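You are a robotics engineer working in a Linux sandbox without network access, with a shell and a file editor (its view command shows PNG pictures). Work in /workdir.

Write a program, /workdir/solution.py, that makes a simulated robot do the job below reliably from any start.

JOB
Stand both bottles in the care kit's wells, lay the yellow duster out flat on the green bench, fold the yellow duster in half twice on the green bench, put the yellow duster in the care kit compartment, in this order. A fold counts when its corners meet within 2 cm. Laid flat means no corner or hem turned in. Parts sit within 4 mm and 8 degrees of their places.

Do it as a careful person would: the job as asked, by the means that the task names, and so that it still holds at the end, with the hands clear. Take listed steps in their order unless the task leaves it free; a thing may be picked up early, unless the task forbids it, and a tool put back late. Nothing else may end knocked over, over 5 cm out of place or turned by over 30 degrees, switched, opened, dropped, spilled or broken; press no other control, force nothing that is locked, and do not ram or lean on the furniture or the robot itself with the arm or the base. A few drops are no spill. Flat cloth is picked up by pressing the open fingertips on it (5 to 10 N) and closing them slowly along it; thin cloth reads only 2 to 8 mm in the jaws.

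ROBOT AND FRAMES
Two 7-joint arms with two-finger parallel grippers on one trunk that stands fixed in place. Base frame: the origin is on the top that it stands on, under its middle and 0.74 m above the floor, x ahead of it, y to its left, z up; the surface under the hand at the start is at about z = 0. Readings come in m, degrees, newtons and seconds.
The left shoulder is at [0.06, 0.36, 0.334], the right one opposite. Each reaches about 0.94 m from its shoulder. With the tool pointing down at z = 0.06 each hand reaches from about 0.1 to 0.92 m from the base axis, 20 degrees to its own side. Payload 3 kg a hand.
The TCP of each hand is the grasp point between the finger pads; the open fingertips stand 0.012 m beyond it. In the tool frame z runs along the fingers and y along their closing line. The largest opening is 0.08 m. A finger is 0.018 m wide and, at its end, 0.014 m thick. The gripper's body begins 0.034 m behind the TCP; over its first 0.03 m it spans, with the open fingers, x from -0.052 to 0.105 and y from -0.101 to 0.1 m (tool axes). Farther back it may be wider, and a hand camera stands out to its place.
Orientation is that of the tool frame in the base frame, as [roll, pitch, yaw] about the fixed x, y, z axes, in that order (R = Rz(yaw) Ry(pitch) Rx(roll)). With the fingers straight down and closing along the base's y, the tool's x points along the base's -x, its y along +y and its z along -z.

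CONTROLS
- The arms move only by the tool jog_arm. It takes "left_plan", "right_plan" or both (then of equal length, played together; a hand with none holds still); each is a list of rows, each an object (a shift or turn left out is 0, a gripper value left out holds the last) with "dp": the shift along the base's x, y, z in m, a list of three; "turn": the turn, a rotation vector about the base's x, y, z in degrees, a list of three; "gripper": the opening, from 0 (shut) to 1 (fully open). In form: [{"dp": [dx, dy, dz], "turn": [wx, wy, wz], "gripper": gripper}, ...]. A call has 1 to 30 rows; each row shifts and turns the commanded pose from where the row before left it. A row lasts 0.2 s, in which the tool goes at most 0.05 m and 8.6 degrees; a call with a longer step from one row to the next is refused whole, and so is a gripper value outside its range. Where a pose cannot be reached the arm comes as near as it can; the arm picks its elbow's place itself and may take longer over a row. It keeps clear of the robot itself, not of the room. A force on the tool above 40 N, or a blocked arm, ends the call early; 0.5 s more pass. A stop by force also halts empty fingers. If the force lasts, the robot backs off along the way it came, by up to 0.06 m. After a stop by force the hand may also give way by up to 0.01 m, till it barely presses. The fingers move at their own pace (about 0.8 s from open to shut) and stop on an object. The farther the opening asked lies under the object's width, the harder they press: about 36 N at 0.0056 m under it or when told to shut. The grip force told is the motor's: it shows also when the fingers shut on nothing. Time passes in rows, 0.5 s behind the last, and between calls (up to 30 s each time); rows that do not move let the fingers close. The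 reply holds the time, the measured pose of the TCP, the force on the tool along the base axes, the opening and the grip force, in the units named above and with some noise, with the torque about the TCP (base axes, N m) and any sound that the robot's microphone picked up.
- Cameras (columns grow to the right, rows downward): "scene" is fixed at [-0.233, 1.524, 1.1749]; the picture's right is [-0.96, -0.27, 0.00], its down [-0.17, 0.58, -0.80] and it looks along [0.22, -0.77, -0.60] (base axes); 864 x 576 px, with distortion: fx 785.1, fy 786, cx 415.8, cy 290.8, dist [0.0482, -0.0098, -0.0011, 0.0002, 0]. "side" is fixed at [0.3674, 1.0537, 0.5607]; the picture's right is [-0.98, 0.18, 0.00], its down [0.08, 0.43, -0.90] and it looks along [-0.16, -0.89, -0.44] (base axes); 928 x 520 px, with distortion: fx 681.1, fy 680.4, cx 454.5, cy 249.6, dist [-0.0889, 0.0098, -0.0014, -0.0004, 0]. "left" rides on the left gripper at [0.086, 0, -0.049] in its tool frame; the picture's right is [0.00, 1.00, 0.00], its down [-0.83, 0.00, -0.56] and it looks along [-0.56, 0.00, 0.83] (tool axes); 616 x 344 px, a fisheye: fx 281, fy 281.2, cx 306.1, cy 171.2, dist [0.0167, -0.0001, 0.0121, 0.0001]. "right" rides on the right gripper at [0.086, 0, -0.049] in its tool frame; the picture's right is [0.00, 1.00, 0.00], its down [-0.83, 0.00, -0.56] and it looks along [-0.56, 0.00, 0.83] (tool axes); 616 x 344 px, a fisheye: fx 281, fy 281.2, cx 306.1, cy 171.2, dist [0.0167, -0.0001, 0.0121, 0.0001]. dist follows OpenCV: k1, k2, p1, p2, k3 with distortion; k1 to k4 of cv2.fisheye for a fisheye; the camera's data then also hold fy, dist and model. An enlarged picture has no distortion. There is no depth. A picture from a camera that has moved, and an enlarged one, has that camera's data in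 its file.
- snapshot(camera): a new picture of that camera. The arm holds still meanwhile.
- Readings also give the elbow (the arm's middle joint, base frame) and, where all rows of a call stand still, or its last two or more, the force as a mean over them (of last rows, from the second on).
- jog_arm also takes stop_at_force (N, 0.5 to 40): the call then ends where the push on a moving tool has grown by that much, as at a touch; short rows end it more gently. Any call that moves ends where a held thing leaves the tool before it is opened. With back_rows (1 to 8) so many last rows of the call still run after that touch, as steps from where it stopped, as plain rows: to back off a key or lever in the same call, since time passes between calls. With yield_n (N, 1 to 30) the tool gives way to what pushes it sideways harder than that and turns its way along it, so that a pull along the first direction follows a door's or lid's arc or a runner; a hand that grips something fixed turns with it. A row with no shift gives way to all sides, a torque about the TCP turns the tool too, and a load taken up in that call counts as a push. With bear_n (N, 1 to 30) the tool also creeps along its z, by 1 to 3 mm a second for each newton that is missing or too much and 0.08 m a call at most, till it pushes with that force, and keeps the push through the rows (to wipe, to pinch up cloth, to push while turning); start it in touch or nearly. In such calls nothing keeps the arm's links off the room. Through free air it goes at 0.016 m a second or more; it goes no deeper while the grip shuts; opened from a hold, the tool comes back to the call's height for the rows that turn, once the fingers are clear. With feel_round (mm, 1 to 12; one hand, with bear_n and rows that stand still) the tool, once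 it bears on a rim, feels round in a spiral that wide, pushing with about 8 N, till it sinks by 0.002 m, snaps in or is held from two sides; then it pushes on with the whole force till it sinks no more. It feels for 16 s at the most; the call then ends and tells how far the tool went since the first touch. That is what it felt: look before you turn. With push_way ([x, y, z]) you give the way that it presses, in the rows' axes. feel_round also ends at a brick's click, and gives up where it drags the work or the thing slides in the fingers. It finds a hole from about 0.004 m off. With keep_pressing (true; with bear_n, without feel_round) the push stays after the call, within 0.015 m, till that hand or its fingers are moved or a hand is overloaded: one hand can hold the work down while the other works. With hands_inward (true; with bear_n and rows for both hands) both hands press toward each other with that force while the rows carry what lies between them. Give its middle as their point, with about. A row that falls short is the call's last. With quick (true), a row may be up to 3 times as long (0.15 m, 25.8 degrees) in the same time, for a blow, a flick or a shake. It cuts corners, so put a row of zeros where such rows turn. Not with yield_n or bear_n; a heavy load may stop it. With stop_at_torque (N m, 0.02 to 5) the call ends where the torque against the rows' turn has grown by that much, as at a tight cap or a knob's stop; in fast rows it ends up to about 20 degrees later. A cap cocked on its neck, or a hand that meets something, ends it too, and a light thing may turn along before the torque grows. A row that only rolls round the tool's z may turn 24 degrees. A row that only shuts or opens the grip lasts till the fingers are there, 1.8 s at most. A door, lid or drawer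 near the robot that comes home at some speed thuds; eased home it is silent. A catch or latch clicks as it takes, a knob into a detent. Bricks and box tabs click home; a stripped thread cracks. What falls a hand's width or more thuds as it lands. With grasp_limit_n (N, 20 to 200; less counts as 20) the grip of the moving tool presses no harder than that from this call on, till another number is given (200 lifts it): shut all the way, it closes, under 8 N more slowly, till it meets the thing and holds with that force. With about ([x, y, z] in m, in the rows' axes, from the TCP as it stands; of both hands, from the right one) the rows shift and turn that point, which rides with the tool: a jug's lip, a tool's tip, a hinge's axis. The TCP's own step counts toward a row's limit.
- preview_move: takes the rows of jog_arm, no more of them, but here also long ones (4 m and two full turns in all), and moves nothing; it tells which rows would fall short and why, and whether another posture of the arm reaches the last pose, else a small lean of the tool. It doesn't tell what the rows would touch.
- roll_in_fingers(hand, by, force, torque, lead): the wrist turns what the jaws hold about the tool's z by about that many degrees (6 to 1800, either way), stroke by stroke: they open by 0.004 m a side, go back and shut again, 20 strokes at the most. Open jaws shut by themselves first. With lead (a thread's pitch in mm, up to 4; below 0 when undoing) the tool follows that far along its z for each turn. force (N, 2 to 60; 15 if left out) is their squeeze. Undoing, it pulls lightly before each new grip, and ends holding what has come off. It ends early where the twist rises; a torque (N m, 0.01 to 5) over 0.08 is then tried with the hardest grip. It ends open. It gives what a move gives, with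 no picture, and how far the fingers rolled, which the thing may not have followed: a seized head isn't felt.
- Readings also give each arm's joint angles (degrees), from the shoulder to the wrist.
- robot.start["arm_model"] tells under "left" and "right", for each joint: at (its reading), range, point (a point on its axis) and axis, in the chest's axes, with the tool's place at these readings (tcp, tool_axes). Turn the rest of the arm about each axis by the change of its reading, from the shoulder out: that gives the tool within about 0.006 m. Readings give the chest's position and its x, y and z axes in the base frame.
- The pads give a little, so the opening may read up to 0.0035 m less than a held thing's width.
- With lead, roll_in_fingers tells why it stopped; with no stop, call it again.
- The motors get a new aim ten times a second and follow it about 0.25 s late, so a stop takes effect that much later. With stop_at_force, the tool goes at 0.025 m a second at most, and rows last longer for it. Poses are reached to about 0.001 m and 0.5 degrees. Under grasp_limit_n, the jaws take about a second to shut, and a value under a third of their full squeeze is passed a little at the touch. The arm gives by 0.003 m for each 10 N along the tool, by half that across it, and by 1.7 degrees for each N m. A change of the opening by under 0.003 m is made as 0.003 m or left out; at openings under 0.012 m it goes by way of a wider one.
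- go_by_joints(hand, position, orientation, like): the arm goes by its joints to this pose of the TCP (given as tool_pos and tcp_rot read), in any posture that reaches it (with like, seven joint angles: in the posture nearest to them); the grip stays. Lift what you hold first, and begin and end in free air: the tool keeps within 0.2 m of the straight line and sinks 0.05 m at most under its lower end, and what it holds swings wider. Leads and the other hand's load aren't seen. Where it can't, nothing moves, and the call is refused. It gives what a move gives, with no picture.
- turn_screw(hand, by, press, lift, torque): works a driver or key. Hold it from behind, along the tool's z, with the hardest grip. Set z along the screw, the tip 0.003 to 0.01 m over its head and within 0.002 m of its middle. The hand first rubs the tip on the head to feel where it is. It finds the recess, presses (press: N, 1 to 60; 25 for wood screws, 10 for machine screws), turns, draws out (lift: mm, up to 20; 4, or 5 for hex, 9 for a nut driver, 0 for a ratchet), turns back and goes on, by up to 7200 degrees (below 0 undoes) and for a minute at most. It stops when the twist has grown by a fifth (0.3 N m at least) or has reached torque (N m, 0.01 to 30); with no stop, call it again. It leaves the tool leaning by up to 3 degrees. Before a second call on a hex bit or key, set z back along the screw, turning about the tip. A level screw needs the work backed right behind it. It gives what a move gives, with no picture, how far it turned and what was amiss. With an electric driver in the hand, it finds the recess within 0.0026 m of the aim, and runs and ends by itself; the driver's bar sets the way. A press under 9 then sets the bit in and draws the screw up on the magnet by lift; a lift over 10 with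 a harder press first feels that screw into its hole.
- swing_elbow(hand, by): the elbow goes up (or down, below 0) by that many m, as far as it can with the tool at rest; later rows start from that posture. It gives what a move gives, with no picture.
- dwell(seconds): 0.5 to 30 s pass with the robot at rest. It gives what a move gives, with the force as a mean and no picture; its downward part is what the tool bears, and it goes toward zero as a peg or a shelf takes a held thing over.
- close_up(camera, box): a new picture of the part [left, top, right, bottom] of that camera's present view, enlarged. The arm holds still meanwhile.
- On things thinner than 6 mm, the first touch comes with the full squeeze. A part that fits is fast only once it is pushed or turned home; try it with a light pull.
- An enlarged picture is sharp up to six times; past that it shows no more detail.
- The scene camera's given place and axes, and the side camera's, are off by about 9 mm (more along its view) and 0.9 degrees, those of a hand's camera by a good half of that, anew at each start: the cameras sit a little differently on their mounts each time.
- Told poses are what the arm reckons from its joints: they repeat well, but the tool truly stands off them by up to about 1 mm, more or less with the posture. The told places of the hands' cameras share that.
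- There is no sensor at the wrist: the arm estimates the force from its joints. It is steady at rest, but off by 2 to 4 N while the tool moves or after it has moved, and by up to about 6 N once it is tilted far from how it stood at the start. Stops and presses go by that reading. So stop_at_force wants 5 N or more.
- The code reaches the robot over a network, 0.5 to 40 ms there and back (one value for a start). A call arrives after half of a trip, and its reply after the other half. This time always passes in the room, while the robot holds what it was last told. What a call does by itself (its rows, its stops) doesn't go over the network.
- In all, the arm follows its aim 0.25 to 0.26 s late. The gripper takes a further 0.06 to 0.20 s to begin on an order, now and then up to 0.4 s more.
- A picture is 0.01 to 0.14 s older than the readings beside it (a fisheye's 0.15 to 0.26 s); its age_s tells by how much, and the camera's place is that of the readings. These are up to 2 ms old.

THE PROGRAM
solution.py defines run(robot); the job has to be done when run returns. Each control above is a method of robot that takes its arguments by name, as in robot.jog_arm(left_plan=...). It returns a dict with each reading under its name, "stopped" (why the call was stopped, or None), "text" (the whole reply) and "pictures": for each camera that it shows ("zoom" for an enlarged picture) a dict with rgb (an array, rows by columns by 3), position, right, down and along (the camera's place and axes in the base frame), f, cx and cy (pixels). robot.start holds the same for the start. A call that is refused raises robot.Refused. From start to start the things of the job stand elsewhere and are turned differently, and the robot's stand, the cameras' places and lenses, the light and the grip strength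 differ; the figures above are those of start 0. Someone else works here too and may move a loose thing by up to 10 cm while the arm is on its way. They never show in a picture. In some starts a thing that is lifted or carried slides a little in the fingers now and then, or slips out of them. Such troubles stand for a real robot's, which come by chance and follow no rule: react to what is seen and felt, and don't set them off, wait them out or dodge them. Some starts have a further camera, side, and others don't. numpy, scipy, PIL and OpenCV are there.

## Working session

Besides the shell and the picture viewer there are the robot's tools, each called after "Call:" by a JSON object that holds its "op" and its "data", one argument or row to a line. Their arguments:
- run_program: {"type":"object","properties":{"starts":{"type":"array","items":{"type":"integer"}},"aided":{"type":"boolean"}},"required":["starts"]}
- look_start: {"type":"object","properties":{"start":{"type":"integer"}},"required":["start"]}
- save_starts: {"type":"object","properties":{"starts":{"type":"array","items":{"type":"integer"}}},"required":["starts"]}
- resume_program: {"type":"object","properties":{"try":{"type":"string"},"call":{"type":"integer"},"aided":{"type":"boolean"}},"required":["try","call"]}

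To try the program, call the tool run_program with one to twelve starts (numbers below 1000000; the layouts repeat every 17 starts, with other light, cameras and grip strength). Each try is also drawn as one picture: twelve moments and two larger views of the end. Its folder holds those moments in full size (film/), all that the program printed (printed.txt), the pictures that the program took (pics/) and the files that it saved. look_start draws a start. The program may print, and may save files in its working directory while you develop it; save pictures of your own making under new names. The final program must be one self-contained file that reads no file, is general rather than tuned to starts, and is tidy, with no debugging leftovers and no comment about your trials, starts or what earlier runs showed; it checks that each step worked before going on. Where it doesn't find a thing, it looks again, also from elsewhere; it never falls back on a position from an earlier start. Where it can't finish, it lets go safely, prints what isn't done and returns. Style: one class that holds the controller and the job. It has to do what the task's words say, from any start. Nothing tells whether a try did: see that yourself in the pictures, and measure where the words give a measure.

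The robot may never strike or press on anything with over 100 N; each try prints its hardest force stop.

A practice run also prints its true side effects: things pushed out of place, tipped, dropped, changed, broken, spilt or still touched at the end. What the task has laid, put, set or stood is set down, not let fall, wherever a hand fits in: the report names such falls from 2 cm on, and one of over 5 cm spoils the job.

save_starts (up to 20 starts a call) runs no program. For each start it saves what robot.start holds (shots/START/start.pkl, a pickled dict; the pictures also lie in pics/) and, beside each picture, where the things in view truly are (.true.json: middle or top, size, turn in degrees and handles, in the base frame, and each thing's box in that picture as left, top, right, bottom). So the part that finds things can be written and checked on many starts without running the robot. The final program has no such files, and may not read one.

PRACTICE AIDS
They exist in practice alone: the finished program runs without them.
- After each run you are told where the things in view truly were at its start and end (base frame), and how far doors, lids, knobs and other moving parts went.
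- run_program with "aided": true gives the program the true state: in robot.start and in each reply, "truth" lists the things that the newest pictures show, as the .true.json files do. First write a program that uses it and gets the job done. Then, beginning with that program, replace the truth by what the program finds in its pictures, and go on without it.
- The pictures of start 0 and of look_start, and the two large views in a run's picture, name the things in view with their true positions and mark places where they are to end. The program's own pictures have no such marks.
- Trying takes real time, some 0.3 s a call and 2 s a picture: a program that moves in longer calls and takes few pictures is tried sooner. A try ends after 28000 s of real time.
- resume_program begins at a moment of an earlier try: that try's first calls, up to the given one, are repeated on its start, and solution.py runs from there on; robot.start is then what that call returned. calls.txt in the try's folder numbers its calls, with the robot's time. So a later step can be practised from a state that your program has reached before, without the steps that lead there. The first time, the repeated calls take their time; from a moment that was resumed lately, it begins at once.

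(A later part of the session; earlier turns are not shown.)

Call:
{"op": "run_program", "data": {
  "starts": [204,205,206,207,209,211,212,213,215,218,219,220],
  "aided": true
}}

```text
start 204: the program ran to its end; ended at 903 s after 475 calls; force stops 3, the hardest at 40 N; side effects: none; picture: runs/076_start204/film.png
truly, at the start (base frame, m): wooden care kit middle [0.361, -0.444, 0.015], turned 8.0 degrees; white polish bottle middle [0.601, -0.467, 0.057], turned -153.0 degrees; yellow oil bottle middle [0.651, -0.308, 0.049], turned -116.0 degrees; yellow duster middle [0.328, 0.271, 0.024], its own corners [[0.287, 0.256, 0.001], [0.364, 0.195, 0.001], [0.307, 0.247, 0.004], [0.271, 0.355, 0.001]], 15% lying open; green bench top [0.338, -0.09, 0.0], turned 90.0 degrees; care kit compartment top [0.33, -0.448, 0.005], turned 8.0 degrees; hand brush middle [0.67, -0.11, 0.039], turned -86.0 degrees; small enamel tin middle [0.675, 0.3, 0.036], turned -120.0 degrees
truly, at the end (base frame, m): wooden care kit middle [0.361, -0.443, 0.015], turned 8.0 degrees; white polish bottle middle [0.453, -0.383, 0.062], turned -153.0 degrees; yellow oil bottle middle [0.466, -0.478, 0.054], turned -125.0 degrees; yellow duster middle [0.435, -0.094, 0.012], its own corners [[0.484, -0.111, 0.001], [0.488, -0.128, 0.014], [0.259, -0.126, 0.006], [0.506, -0.116, 0.03]], 21% lying open; green bench top [0.338, -0.09, 0.0], turned 90.0 degrees; care kit compartment top [0.329, -0.448, 0.005], turned 8.0 degrees; wood stain tin middle [0.66, 0.41, 0.059], turned -80.0 degrees; small enamel tin middle [0.675, 0.3, 0.036], turned -120.0 degrees; hand brush middle [0.67, -0.11, 0.039], turned -86.0 degrees

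start 205: the program ran to its end; ended at 910 s after 497 calls; force stops 7, the hardest at 40 N; side effects: none; picture: runs/076_start205/film.png
truly, at the start (base frame, m): wooden care kit middle [0.455, -0.476, 0.015], turned 3.0 degrees; white polish bottle middle [0.46, -0.298, 0.057], turned -137.0 degrees; yellow oil bottle middle [0.542, -0.187, 0.049], turned -143.0 degrees; yellow duster middle [0.311, 0.356, 0.019], its own corners [[0.287, 0.375, 0.001], [0.287, 0.273, 0.001], [0.266, 0.365, 0.001], [0.305, 0.461, 0.001]], 18% lying open; green bench top [0.287, -0.04, 0.0], turned 90.0 degrees; care kit compartment top [0.423, -0.477, 0.005], turned 3.0 degrees; hand brush middle [0.62, -0.06, 0.039], turned -86.0 degrees; small enamel tin middle [0.625, 0.35, 0.036], turned -120.0 degrees; wood stain tin middle [0.61, 0.46, 0.059], turned -80.0 degrees
truly, at the end (base frame, m): wooden care kit middle [0.456, -0.474, 0.015], turned 3.0 degrees; white polish bottle middle [0.553, -0.42, 0.062], turned -137.0 degrees; yellow oil bottle middle [0.558, -0.516, 0.054], turned -145.0 degrees; yellow duster middle [0.465, 0.015, 0.004], its own corners [[0.486, 0.23, 0.001], [0.355, -0.008, 0.001], [0.491, -0.209, 0.001], [0.32, 0.04, 0.007]], 47% lying open; green bench top [0.287, -0.04, 0.0], turned 90.0 degrees; care kit compartment top [0.424, -0.475, 0.005], turned 3.0 degrees; wood stain tin middle [0.61, 0.46, 0.059], turned -80.0 degrees; small enamel tin middle [0.625, 0.35, 0.036], turned -120.0 degrees; hand brush middle [0.62, -0.06, 0.039], turned -86.0 degrees

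start 206: the program ran to its end; ended at 949 s after 495 calls; force stops 2, the hardest at 40 N; side effects: none; picture: runs/076_start206/film.png
truly, at the start (base frame, m): wooden care kit middle [0.326, -0.388, 0.015], turned 113.0 degrees; white polish bottle middle [0.528, -0.301, 0.057], turned -106.0 degrees; yellow oil bottle middle [0.499, -0.165, 0.049], turned -116.0 degrees; yellow duster middle [0.368, 0.409, 0.023], its own corners [[0.315, 0.41, 0.003], [0.338, 0.305, 0.001], [0.35, 0.443, 0.028], [0.392, 0.513, 0.02]], 18% lying open; green bench top [0.337, 0.01, 0.0], turned 90.0 degrees; care kit compartment top [0.338, -0.418, 0.005], turned 113.0 degrees; small enamel tin middle [0.675, 0.4, 0.036], turned -120.0 degrees; hand brush middle [0.67, -0.01, 0.039], turned -86.0 degrees; wood stain tin middle [0.66, 0.51, 0.059], turned -80.0 degrees
truly, at the end (base frame, m): wooden care kit middle [0.326, -0.388, 0.015], turned 113.0 degrees; white polish bottle middle [0.243, -0.315, 0.062], turned -146.0 degrees; yellow oil bottle middle [0.331, -0.277, 0.054], turned -116.0 degrees; yellow duster middle [0.352, 0.041, 0.008], its own corners [[0.516, -0.04, 0.001], [0.391, 0.176, 0.001], [0.375, 0.103, 0.024], [0.297, -0.137, 0.003]], 53% lying open; green bench top [0.337, 0.01, 0.0], turned 90.0 degrees; care kit compartment top [0.338, -0.418, 0.005], turned 113.0 degrees; small enamel tin middle [0.675, 0.4, 0.036], turned -120.0 degrees; wood stain tin middle [0.66, 0.51, 0.059], turned -80.0 degrees; hand brush middle [0.67, -0.01, 0.039], turned -86.0 degrees

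start 207: the program ran to its end; ended at 959 s after 611 calls; force stops 2, the hardest at 40 N; side effects: none; picture: runs/076_start207/film.png
truly, at the start (base frame, m): wooden care kit middle [0.281, -0.355, 0.015], turned -6.0 degrees; white polish bottle middle [0.605, -0.42, 0.057], turned -164.0 degrees; yellow oil bottle middle [0.355, -0.187, 0.049], turned -78.0 degrees; yellow duster middle [0.335, 0.238, 0.024], its own corners [[0.282, 0.247, 0.001], [0.31, 0.166, 0.001], [0.289, 0.232, 0.035], [0.322, 0.34, 0.001]], 16% lying open; green bench top [0.338, -0.09, 0.0], turned 90.0 degrees; care kit compartment top [0.249, -0.351, 0.005], turned -6.0 degrees; hand brush middle [0.67, -0.11, 0.039], turned -86.0 degrees; small enamel tin middle [0.675, 0.3, 0.036], turned -120.0 degrees; wood stain tin middle [0.66, 0.41, 0.059], turned -80.0 degrees
truly, at the end (base frame, m): wooden care kit middle [0.281, -0.355, 0.015], turned -6.0 degrees; white polish bottle middle [0.385, -0.319, 0.062], turned 136.0 degrees; yellow oil bottle middle [0.374, -0.415, 0.054], turned -75.0 degrees; yellow duster middle [0.407, 0.02, 0.007], its own corners [[0.288, -0.057, 0.001], [0.45, 0.167, 0.001], [0.329, 0.108, 0.011], [0.415, -0.118, 0.004]], 44% lying open; green bench top [0.338, -0.09, 0.0], turned 90.0 degrees; care kit compartment top [0.249, -0.352, 0.005], turned -6.0 degrees; wood stain tin middle [0.66, 0.41, 0.059], turned -80.0 degrees; small enamel tin middle [0.675, 0.3, 0.036], turned -120.0 degrees; hand brush middle [0.67, -0.11, 0.039], turned -86.0 degrees

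start 209: the program ran to its end; ended at 1018 s after 585 calls; force stops 7, the hardest at 40 N; side effects: none; picture: runs/076_start209/film.png
truly, at the start (base frame, m): wooden care kit middle [0.269, -0.376, 0.015], turned -98.0 degrees; white polish bottle middle [0.496, -0.243, 0.057], turned -149.0 degrees; yellow oil bottle middle [0.595, -0.47, 0.049], turned 140.0 degrees; yellow duster middle [0.328, 0.195, 0.022], its own corners [[0.286, 0.183, 0.001], [0.349, 0.121, 0.001], [0.288, 0.165, 0.001], [0.268, 0.29, 0.007]], 15% lying open; green bench top [0.338, -0.09, 0.0], turned 90.0 degrees; care kit compartment top [0.274, -0.344, 0.005], turned -98.0 degrees; small enamel tin middle [0.675, 0.3, 0.036], turned -120.0 degrees; hand brush middle [0.67, -0.11, 0.039], turned -86.0 degrees; wood stain tin middle [0.66, 0.41, 0.059], turned -80.0 degrees
truly, at the end (base frame, m): wooden care kit middle [0.26, -0.391, 0.015], turned -99.0 degrees; white polish bottle middle [0.292, -0.498, 0.062], turned -150.0 degrees; yellow oil bottle middle [0.62, -0.469, 0.015], turned 91.0 degrees; yellow duster middle [0.343, 0.027, 0.002], its own corners [[0.491, -0.132, 0.001], [0.467, 0.142, 0.001], [0.2, 0.195, 0.001], [0.198, -0.105, 0.001]], 88% lying open; green bench top [0.338, -0.09, 0.0], turned 90.0 degrees; care kit compartment top [0.264, -0.36, 0.005], turned -99.0 degrees; wood stain tin middle [0.66, 0.41, 0.059], turned -80.0 degrees; small enamel tin middle [0.675, 0.3, 0.036], turned -120.0 degrees; hand brush middle [0.67, -0.11, 0.039], turned -86.0 degrees

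start 211: the program ran to its end; ended at 923 s after 475 calls; force stops 6, the hardest at 40 N; side effects: none; picture: runs/076_start211/film.png
truly, at the start (base frame, m): wooden care kit middle [0.307, -0.325, 0.015], turned -65.0 degrees; white polish bottle middle [0.577, -0.214, 0.057], turned -163.0 degrees; yellow oil bottle middle [0.573, -0.353, 0.049], turned 171.0 degrees; yellow duster middle [0.334, 0.277, 0.019], its own corners [[0.307, 0.281, 0.001], [0.352, 0.203, 0.001], [0.302, 0.258, 0.003], [0.289, 0.374, 0.008]], 16% lying open; green bench top [0.338, 0.01, 0.0], turned 90.0 degrees; care kit compartment top [0.294, -0.296, 0.005], turned -65.0 degrees; small enamel tin middle [0.675, 0.4, 0.036], turned -120.0 degrees; hand brush middle [0.67, -0.01, 0.039], turned -86.0 degrees; wood stain tin middle [0.66, 0.51, 0.059], turned -80.0 degrees
truly, at the end (base frame, m): wooden care kit middle [0.31, -0.327, 0.015], turned -66.0 degrees; white polish bottle middle [0.395, -0.399, 0.062], turned -165.0 degrees; yellow oil bottle middle [0.306, -0.439, 0.054], turned -149.0 degrees; yellow duster middle [0.404, 0.028, 0.01], its own corners [[0.362, -0.089, 0.003], [0.372, 0.079, 0.018], [0.394, 0.221, 0.002], [0.395, 0.053, 0.001]], 34% lying open; green bench top [0.338, 0.01, 0.0], turned 90.0 degrees; care kit compartment top [0.297, -0.297, 0.005], turned -66.0 degrees; small enamel tin middle [0.675, 0.4, 0.036], turned -120.0 degrees; wood stain tin middle [0.66, 0.51, 0.059], turned -80.0 degrees; hand brush middle [0.67, -0.01, 0.039], turned -86.0 degrees

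start 212: the program ran to its end; ended at 774 s after 380 calls; force stops 4, the hardest at 40 N; side effects: none; picture: runs/076_start212/film.png
truly, at the start (base frame, m): wooden care kit middle [0.303, -0.425, 0.015], turned 30.0 degrees; white polish bottle middle [0.646, -0.447, 0.057], turned -132.0 degrees; yellow oil bottle middle [0.576, -0.248, 0.049], turned 68.0 degrees; yellow duster middle [0.407, 0.247, 0.021], its own corners [[0.348, 0.268, 0.004], [0.374, 0.178, 0.001], [0.377, 0.252, 0.054], [0.409, 0.375, 0.013]], 18% lying open; green bench top [0.338, -0.09, 0.0], turned 90.0 degrees; care kit compartment top [0.275, -0.441, 0.005], turned 30.0 degrees; hand brush middle [0.67, -0.11, 0.039], turned -86.0 degrees; small enamel tin middle [0.675, 0.3, 0.036], turned -120.0 degrees
truly, at the end (base frame, m): wooden care kit middle [0.303, -0.425, 0.015], turned 30.0 degrees; white polish bottle middle [0.367, -0.335, 0.062], turned 18.0 degrees; yellow oil bottle middle [0.413, -0.418, 0.054], turned 68.0 degrees; yellow duster middle [0.417, 0.042, 0.01], its own corners [[0.425, 0.012, 0.013], [0.412, 0.174, 0.001], [0.429, 0.182, 0.001], [0.425, 0.063, 0.015]], 27% lying open; green bench top [0.338, -0.09, 0.0], turned 90.0 degrees; care kit compartment top [0.275, -0.441, 0.005], turned 30.0 degrees; wood stain tin middle [0.66, 0.41, 0.059], turned -80.0 degrees; small enamel tin middle [0.675, 0.3, 0.036], turned -120.0 degrees; hand brush middle [0.67, -0.11, 0.039], turned -86.0 degrees

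start 213: the program ran to its end; ended at 910 s after 490 calls; force stops 2, the hardest at 40 N; side effects: none; picture: runs/076_start213/film.png
truly, at the start (base frame, m): wooden care kit middle [0.295, -0.39, 0.015], turned -106.0 degrees; white polish bottle middle [0.41, -0.125, 0.057], turned 71.0 degrees; yellow oil bottle middle [0.55, -0.256, 0.049], turned 116.0 degrees; yellow duster middle [0.292, 0.353, 0.021], its own corners [[0.257, 0.333, 0.001], [0.293, 0.251, 0.001], [0.253, 0.311, 0.001], [0.323, 0.461, 0.001]], 18% lying open; green bench top [0.338, 0.01, 0.0], turned 90.0 degrees; care kit compartment top [0.304, -0.359, 0.005], turned -106.0 degrees; hand brush middle [0.67, -0.01, 0.039], turned -86.0 degrees; small enamel tin middle [0.675, 0.4, 0.036], turned -120.0 degrees; wood stain tin middle [0.66, 0.51, 0.059], turned -80.0 degrees
truly, at the end (base frame, m): wooden care kit middle [0.294, -0.39, 0.015], turned -106.0 degrees; white polish bottle middle [0.313, -0.5, 0.062], turned 71.0 degrees; yellow oil bottle middle [0.219, -0.473, 0.054], turned 66.0 degrees; yellow duster middle [0.484, 0.011, 0.002], its own corners [[0.304, -0.115, 0.004], [0.36, 0.194, 0.001], [0.661, 0.13, 0.003], [0.601, -0.153, 0.001]], 96% lying open; green bench top [0.338, 0.01, 0.0], turned 90.0 degrees; care kit compartment top [0.303, -0.359, 0.005], turned -106.0 degrees; small enamel tin middle [0.675, 0.4, 0.036], turned -120.0 degrees; wood stain tin middle [0.66, 0.51, 0.059], turned -80.0 degrees; hand brush middle [0.67, -0.01, 0.039], turned -86.0 degrees

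start 215: the program ran to its end; ended at 901 s after 474 calls; force stops 5, the hardest at 40 N; side effects: none; picture: runs/076_start215/film.png
truly, at the start (base frame, m): wooden care kit middle [0.335, -0.44, 0.015], turned 150.0 degrees; white polish bottle middle [0.419, -0.225, 0.057], turned -113.0 degrees; yellow oil bottle middle [0.553, -0.401, 0.049], turned 34.0 degrees; yellow duster middle [0.374, 0.257, 0.019], its own corners [[0.324, 0.234, 0.001], [0.4, 0.189, 0.001], [0.341, 0.219, 0.003], [0.35, 0.347, 0.001]], 17% lying open; green bench top [0.288, -0.04, 0.0], turned 90.0 degrees; care kit compartment top [0.363, -0.456, 0.005], turned 150.0 degrees; hand brush middle [0.62, -0.06, 0.039], turned -86.0 degrees; small enamel tin middle [0.625, 0.35, 0.036], turned -120.0 degrees; wood stain tin middle [0.61, 0.46, 0.059], turned -80.0 degrees
truly, at the end (base frame, m): wooden care kit middle [0.335, -0.44, 0.015], turned 150.0 degrees; white polish bottle middle [0.225, -0.431, 0.062], turned -142.0 degrees; yellow oil bottle middle [0.275, -0.347, 0.054], turned -26.0 degrees; yellow duster middle [0.363, 0.178, 0.011], its own corners [[0.21, 0.162, 0.003], [0.211, 0.187, 0.001], [0.48, 0.243, 0.012], [0.488, 0.16, 0.001]], 22% lying open; green bench top [0.288, -0.04, 0.0], turned 90.0 degrees; care kit compartment top [0.363, -0.456, 0.005], turned 150.0 degrees; wood stain tin middle [0.61, 0.46, 0.059], turned -80.0 degrees; small enamel tin middle [0.625, 0.35, 0.036], turned -120.0 degrees; hand brush middle [0.62, -0.06, 0.039], turned -86.0 degrees

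start 218: the program ran to its end; ended at 1153 s after 644 calls; force stops 9, the hardest at 40 N; side effects: none; picture: runs/076_start218/film.png
truly, at the start (base frame, m): wooden care kit middle [0.315, -0.371, 0.015], turned 115.0 degrees; white polish bottle middle [0.415, -0.06, 0.057], turned 42.0 degrees; yellow oil bottle middle [0.618, -0.329, 0.049], turned -114.0 degrees; yellow duster middle [0.419, 0.364, 0.02], its own corners [[0.37, 0.373, 0.001], [0.397, 0.276, 0.001], [0.383, 0.342, 0.005], [0.456, 0.484, 0.003]], 19% lying open; green bench top [0.337, 0.01, 0.0], turned 90.0 degrees; care kit compartment top [0.329, -0.4, 0.005], turned 115.0 degrees; small enamel tin middle [0.675, 0.4, 0.036], turned -120.0 degrees; hand brush middle [0.67, -0.01, 0.039], turned -86.0 degrees; wood stain tin middle [0.66, 0.51, 0.059], turned -80.0 degrees
truly, at the end (base frame, m): wooden care kit middle [0.315, -0.37, 0.015], turned 115.0 degrees; white polish bottle middle [0.228, -0.299, 0.062], turned 42.0 degrees; yellow oil bottle middle [0.316, -0.258, 0.054], turned -145.0 degrees; yellow duster middle [0.324, -0.392, 0.011], its own corners [[0.416, -0.432, 0.007], [0.411, -0.421, 0.015], [0.423, -0.408, 0.006], [0.421, -0.415, 0.006]], 23% lying open; green bench top [0.337, 0.01, 0.0], turned 90.0 degrees; care kit compartment top [0.328, -0.399, 0.005], turned 115.0 degrees; small enamel tin middle [0.675, 0.4, 0.036], turned -120.0 degrees; wood stain tin middle [0.66, 0.51, 0.059], turned -80.0 degrees; hand brush middle [0.67, -0.01, 0.039], turned -86.0 degrees

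start 219: the program ran to its end; ended at 809 s after 424 calls; force stops 1, the hardest at 40 N; side effects: none; picture: runs/076_start219/film.png
truly, at the start (base frame, m): wooden care kit middle [0.435, -0.181, 0.015], turned -95.0 degrees; white polish bottle middle [0.501, -0.388, 0.057], turned -178.0 degrees; yellow oil bottle middle [0.265, -0.373, 0.049], turned -103.0 degrees; yellow duster middle [0.431, 0.346, 0.022], its own corners [[0.403, 0.313, 0.001], [0.473, 0.254, 0.001], [0.405, 0.3, 0.001], [0.42, 0.479, 0.001]], 19% lying open; green bench top [0.337, 0.01, 0.0], turned 90.0 degrees; care kit compartment top [0.437, -0.149, 0.005], turned -95.0 degrees; small enamel tin middle [0.675, 0.4, 0.036], turned -120.0 degrees; hand brush middle [0.67, -0.01, 0.039], turned -86.0 degrees; wood stain tin middle [0.66, 0.51, 0.059], turned -80.0 degrees
truly, at the end (base frame, m): wooden care kit middle [0.436, -0.211, 0.015], turned -98.0 degrees; white polish bottle middle [0.468, -0.316, 0.062], turned -180.0 degrees; yellow oil bottle middle [0.373, -0.302, 0.054], turned -107.0 degrees; yellow duster middle [0.44, -0.181, 0.016], its own corners [[0.385, -0.09, 0.007], [0.379, -0.105, 0.019], [0.365, -0.102, 0.006], [0.385, -0.094, 0.006]], 23% lying open; green bench top [0.337, 0.01, 0.0], turned 90.0 degrees; care kit compartment top [0.44, -0.179, 0.005], turned -98.0 degrees; small enamel tin middle [0.675, 0.4, 0.036], turned -120.0 degrees; wood stain tin middle [0.66, 0.51, 0.059], turned -80.0 degrees; hand brush middle [0.67, -0.01, 0.039], turned -86.0 degrees

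start 220: the program ran to its end; ended at 1033 s after 581 calls; force stops 9, the hardest at 40 N; side effects: none; picture: runs/076_start220/film.png
truly, at the start (base frame, m): wooden care kit middle [0.282, -0.379, 0.015], turned 58.0 degrees; white polish bottle middle [0.628, -0.385, 0.057], turned -96.0 degrees; yellow oil bottle middle [0.525, -0.326, 0.049], turned -88.0 degrees; yellow duster middle [0.341, 0.317, 0.021], its own corners [[0.307, 0.291, 0.002], [0.353, 0.254, 0.001], [0.306, 0.282, 0.001], [0.326, 0.421, 0.001]], 16% lying open; green bench top [0.338, 0.01, 0.0], turned 90.0 degrees; care kit compartment top [0.265, -0.406, 0.005], turned 58.0 degrees; small enamel tin middle [0.675, 0.4, 0.036], turned -120.0 degrees; hand brush middle [0.67, -0.01, 0.039], turned -86.0 degrees; wood stain tin middle [0.66, 0.51, 0.059], turned -80.0 degrees
truly, at the end (base frame, m): wooden care kit middle [0.282, -0.383, 0.015], turned 59.0 degrees; white polish bottle middle [0.293, -0.272, 0.062], turned -115.0 degrees; yellow oil bottle middle [0.374, -0.322, 0.054], turned -88.0 degrees; yellow duster middle [0.408, -0.021, 0.005], its own corners [[0.345, -0.097, 0.006], [0.333, -0.106, 0.001], [0.352, -0.116, 0.001], [0.361, -0.098, 0.014]], 28% lying open; green bench top [0.338, 0.01, 0.0], turned 90.0 degrees; care kit compartment top [0.266, -0.41, 0.005], turned 59.0 degrees; small enamel tin middle [0.675, 0.4, 0.036], turned -120.0 degrees; wood stain tin middle [0.66, 0.51, 0.059], turned -80.0 degrees; hand brush middle [0.67, -0.01, 0.039], turned -86.0 degrees
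```

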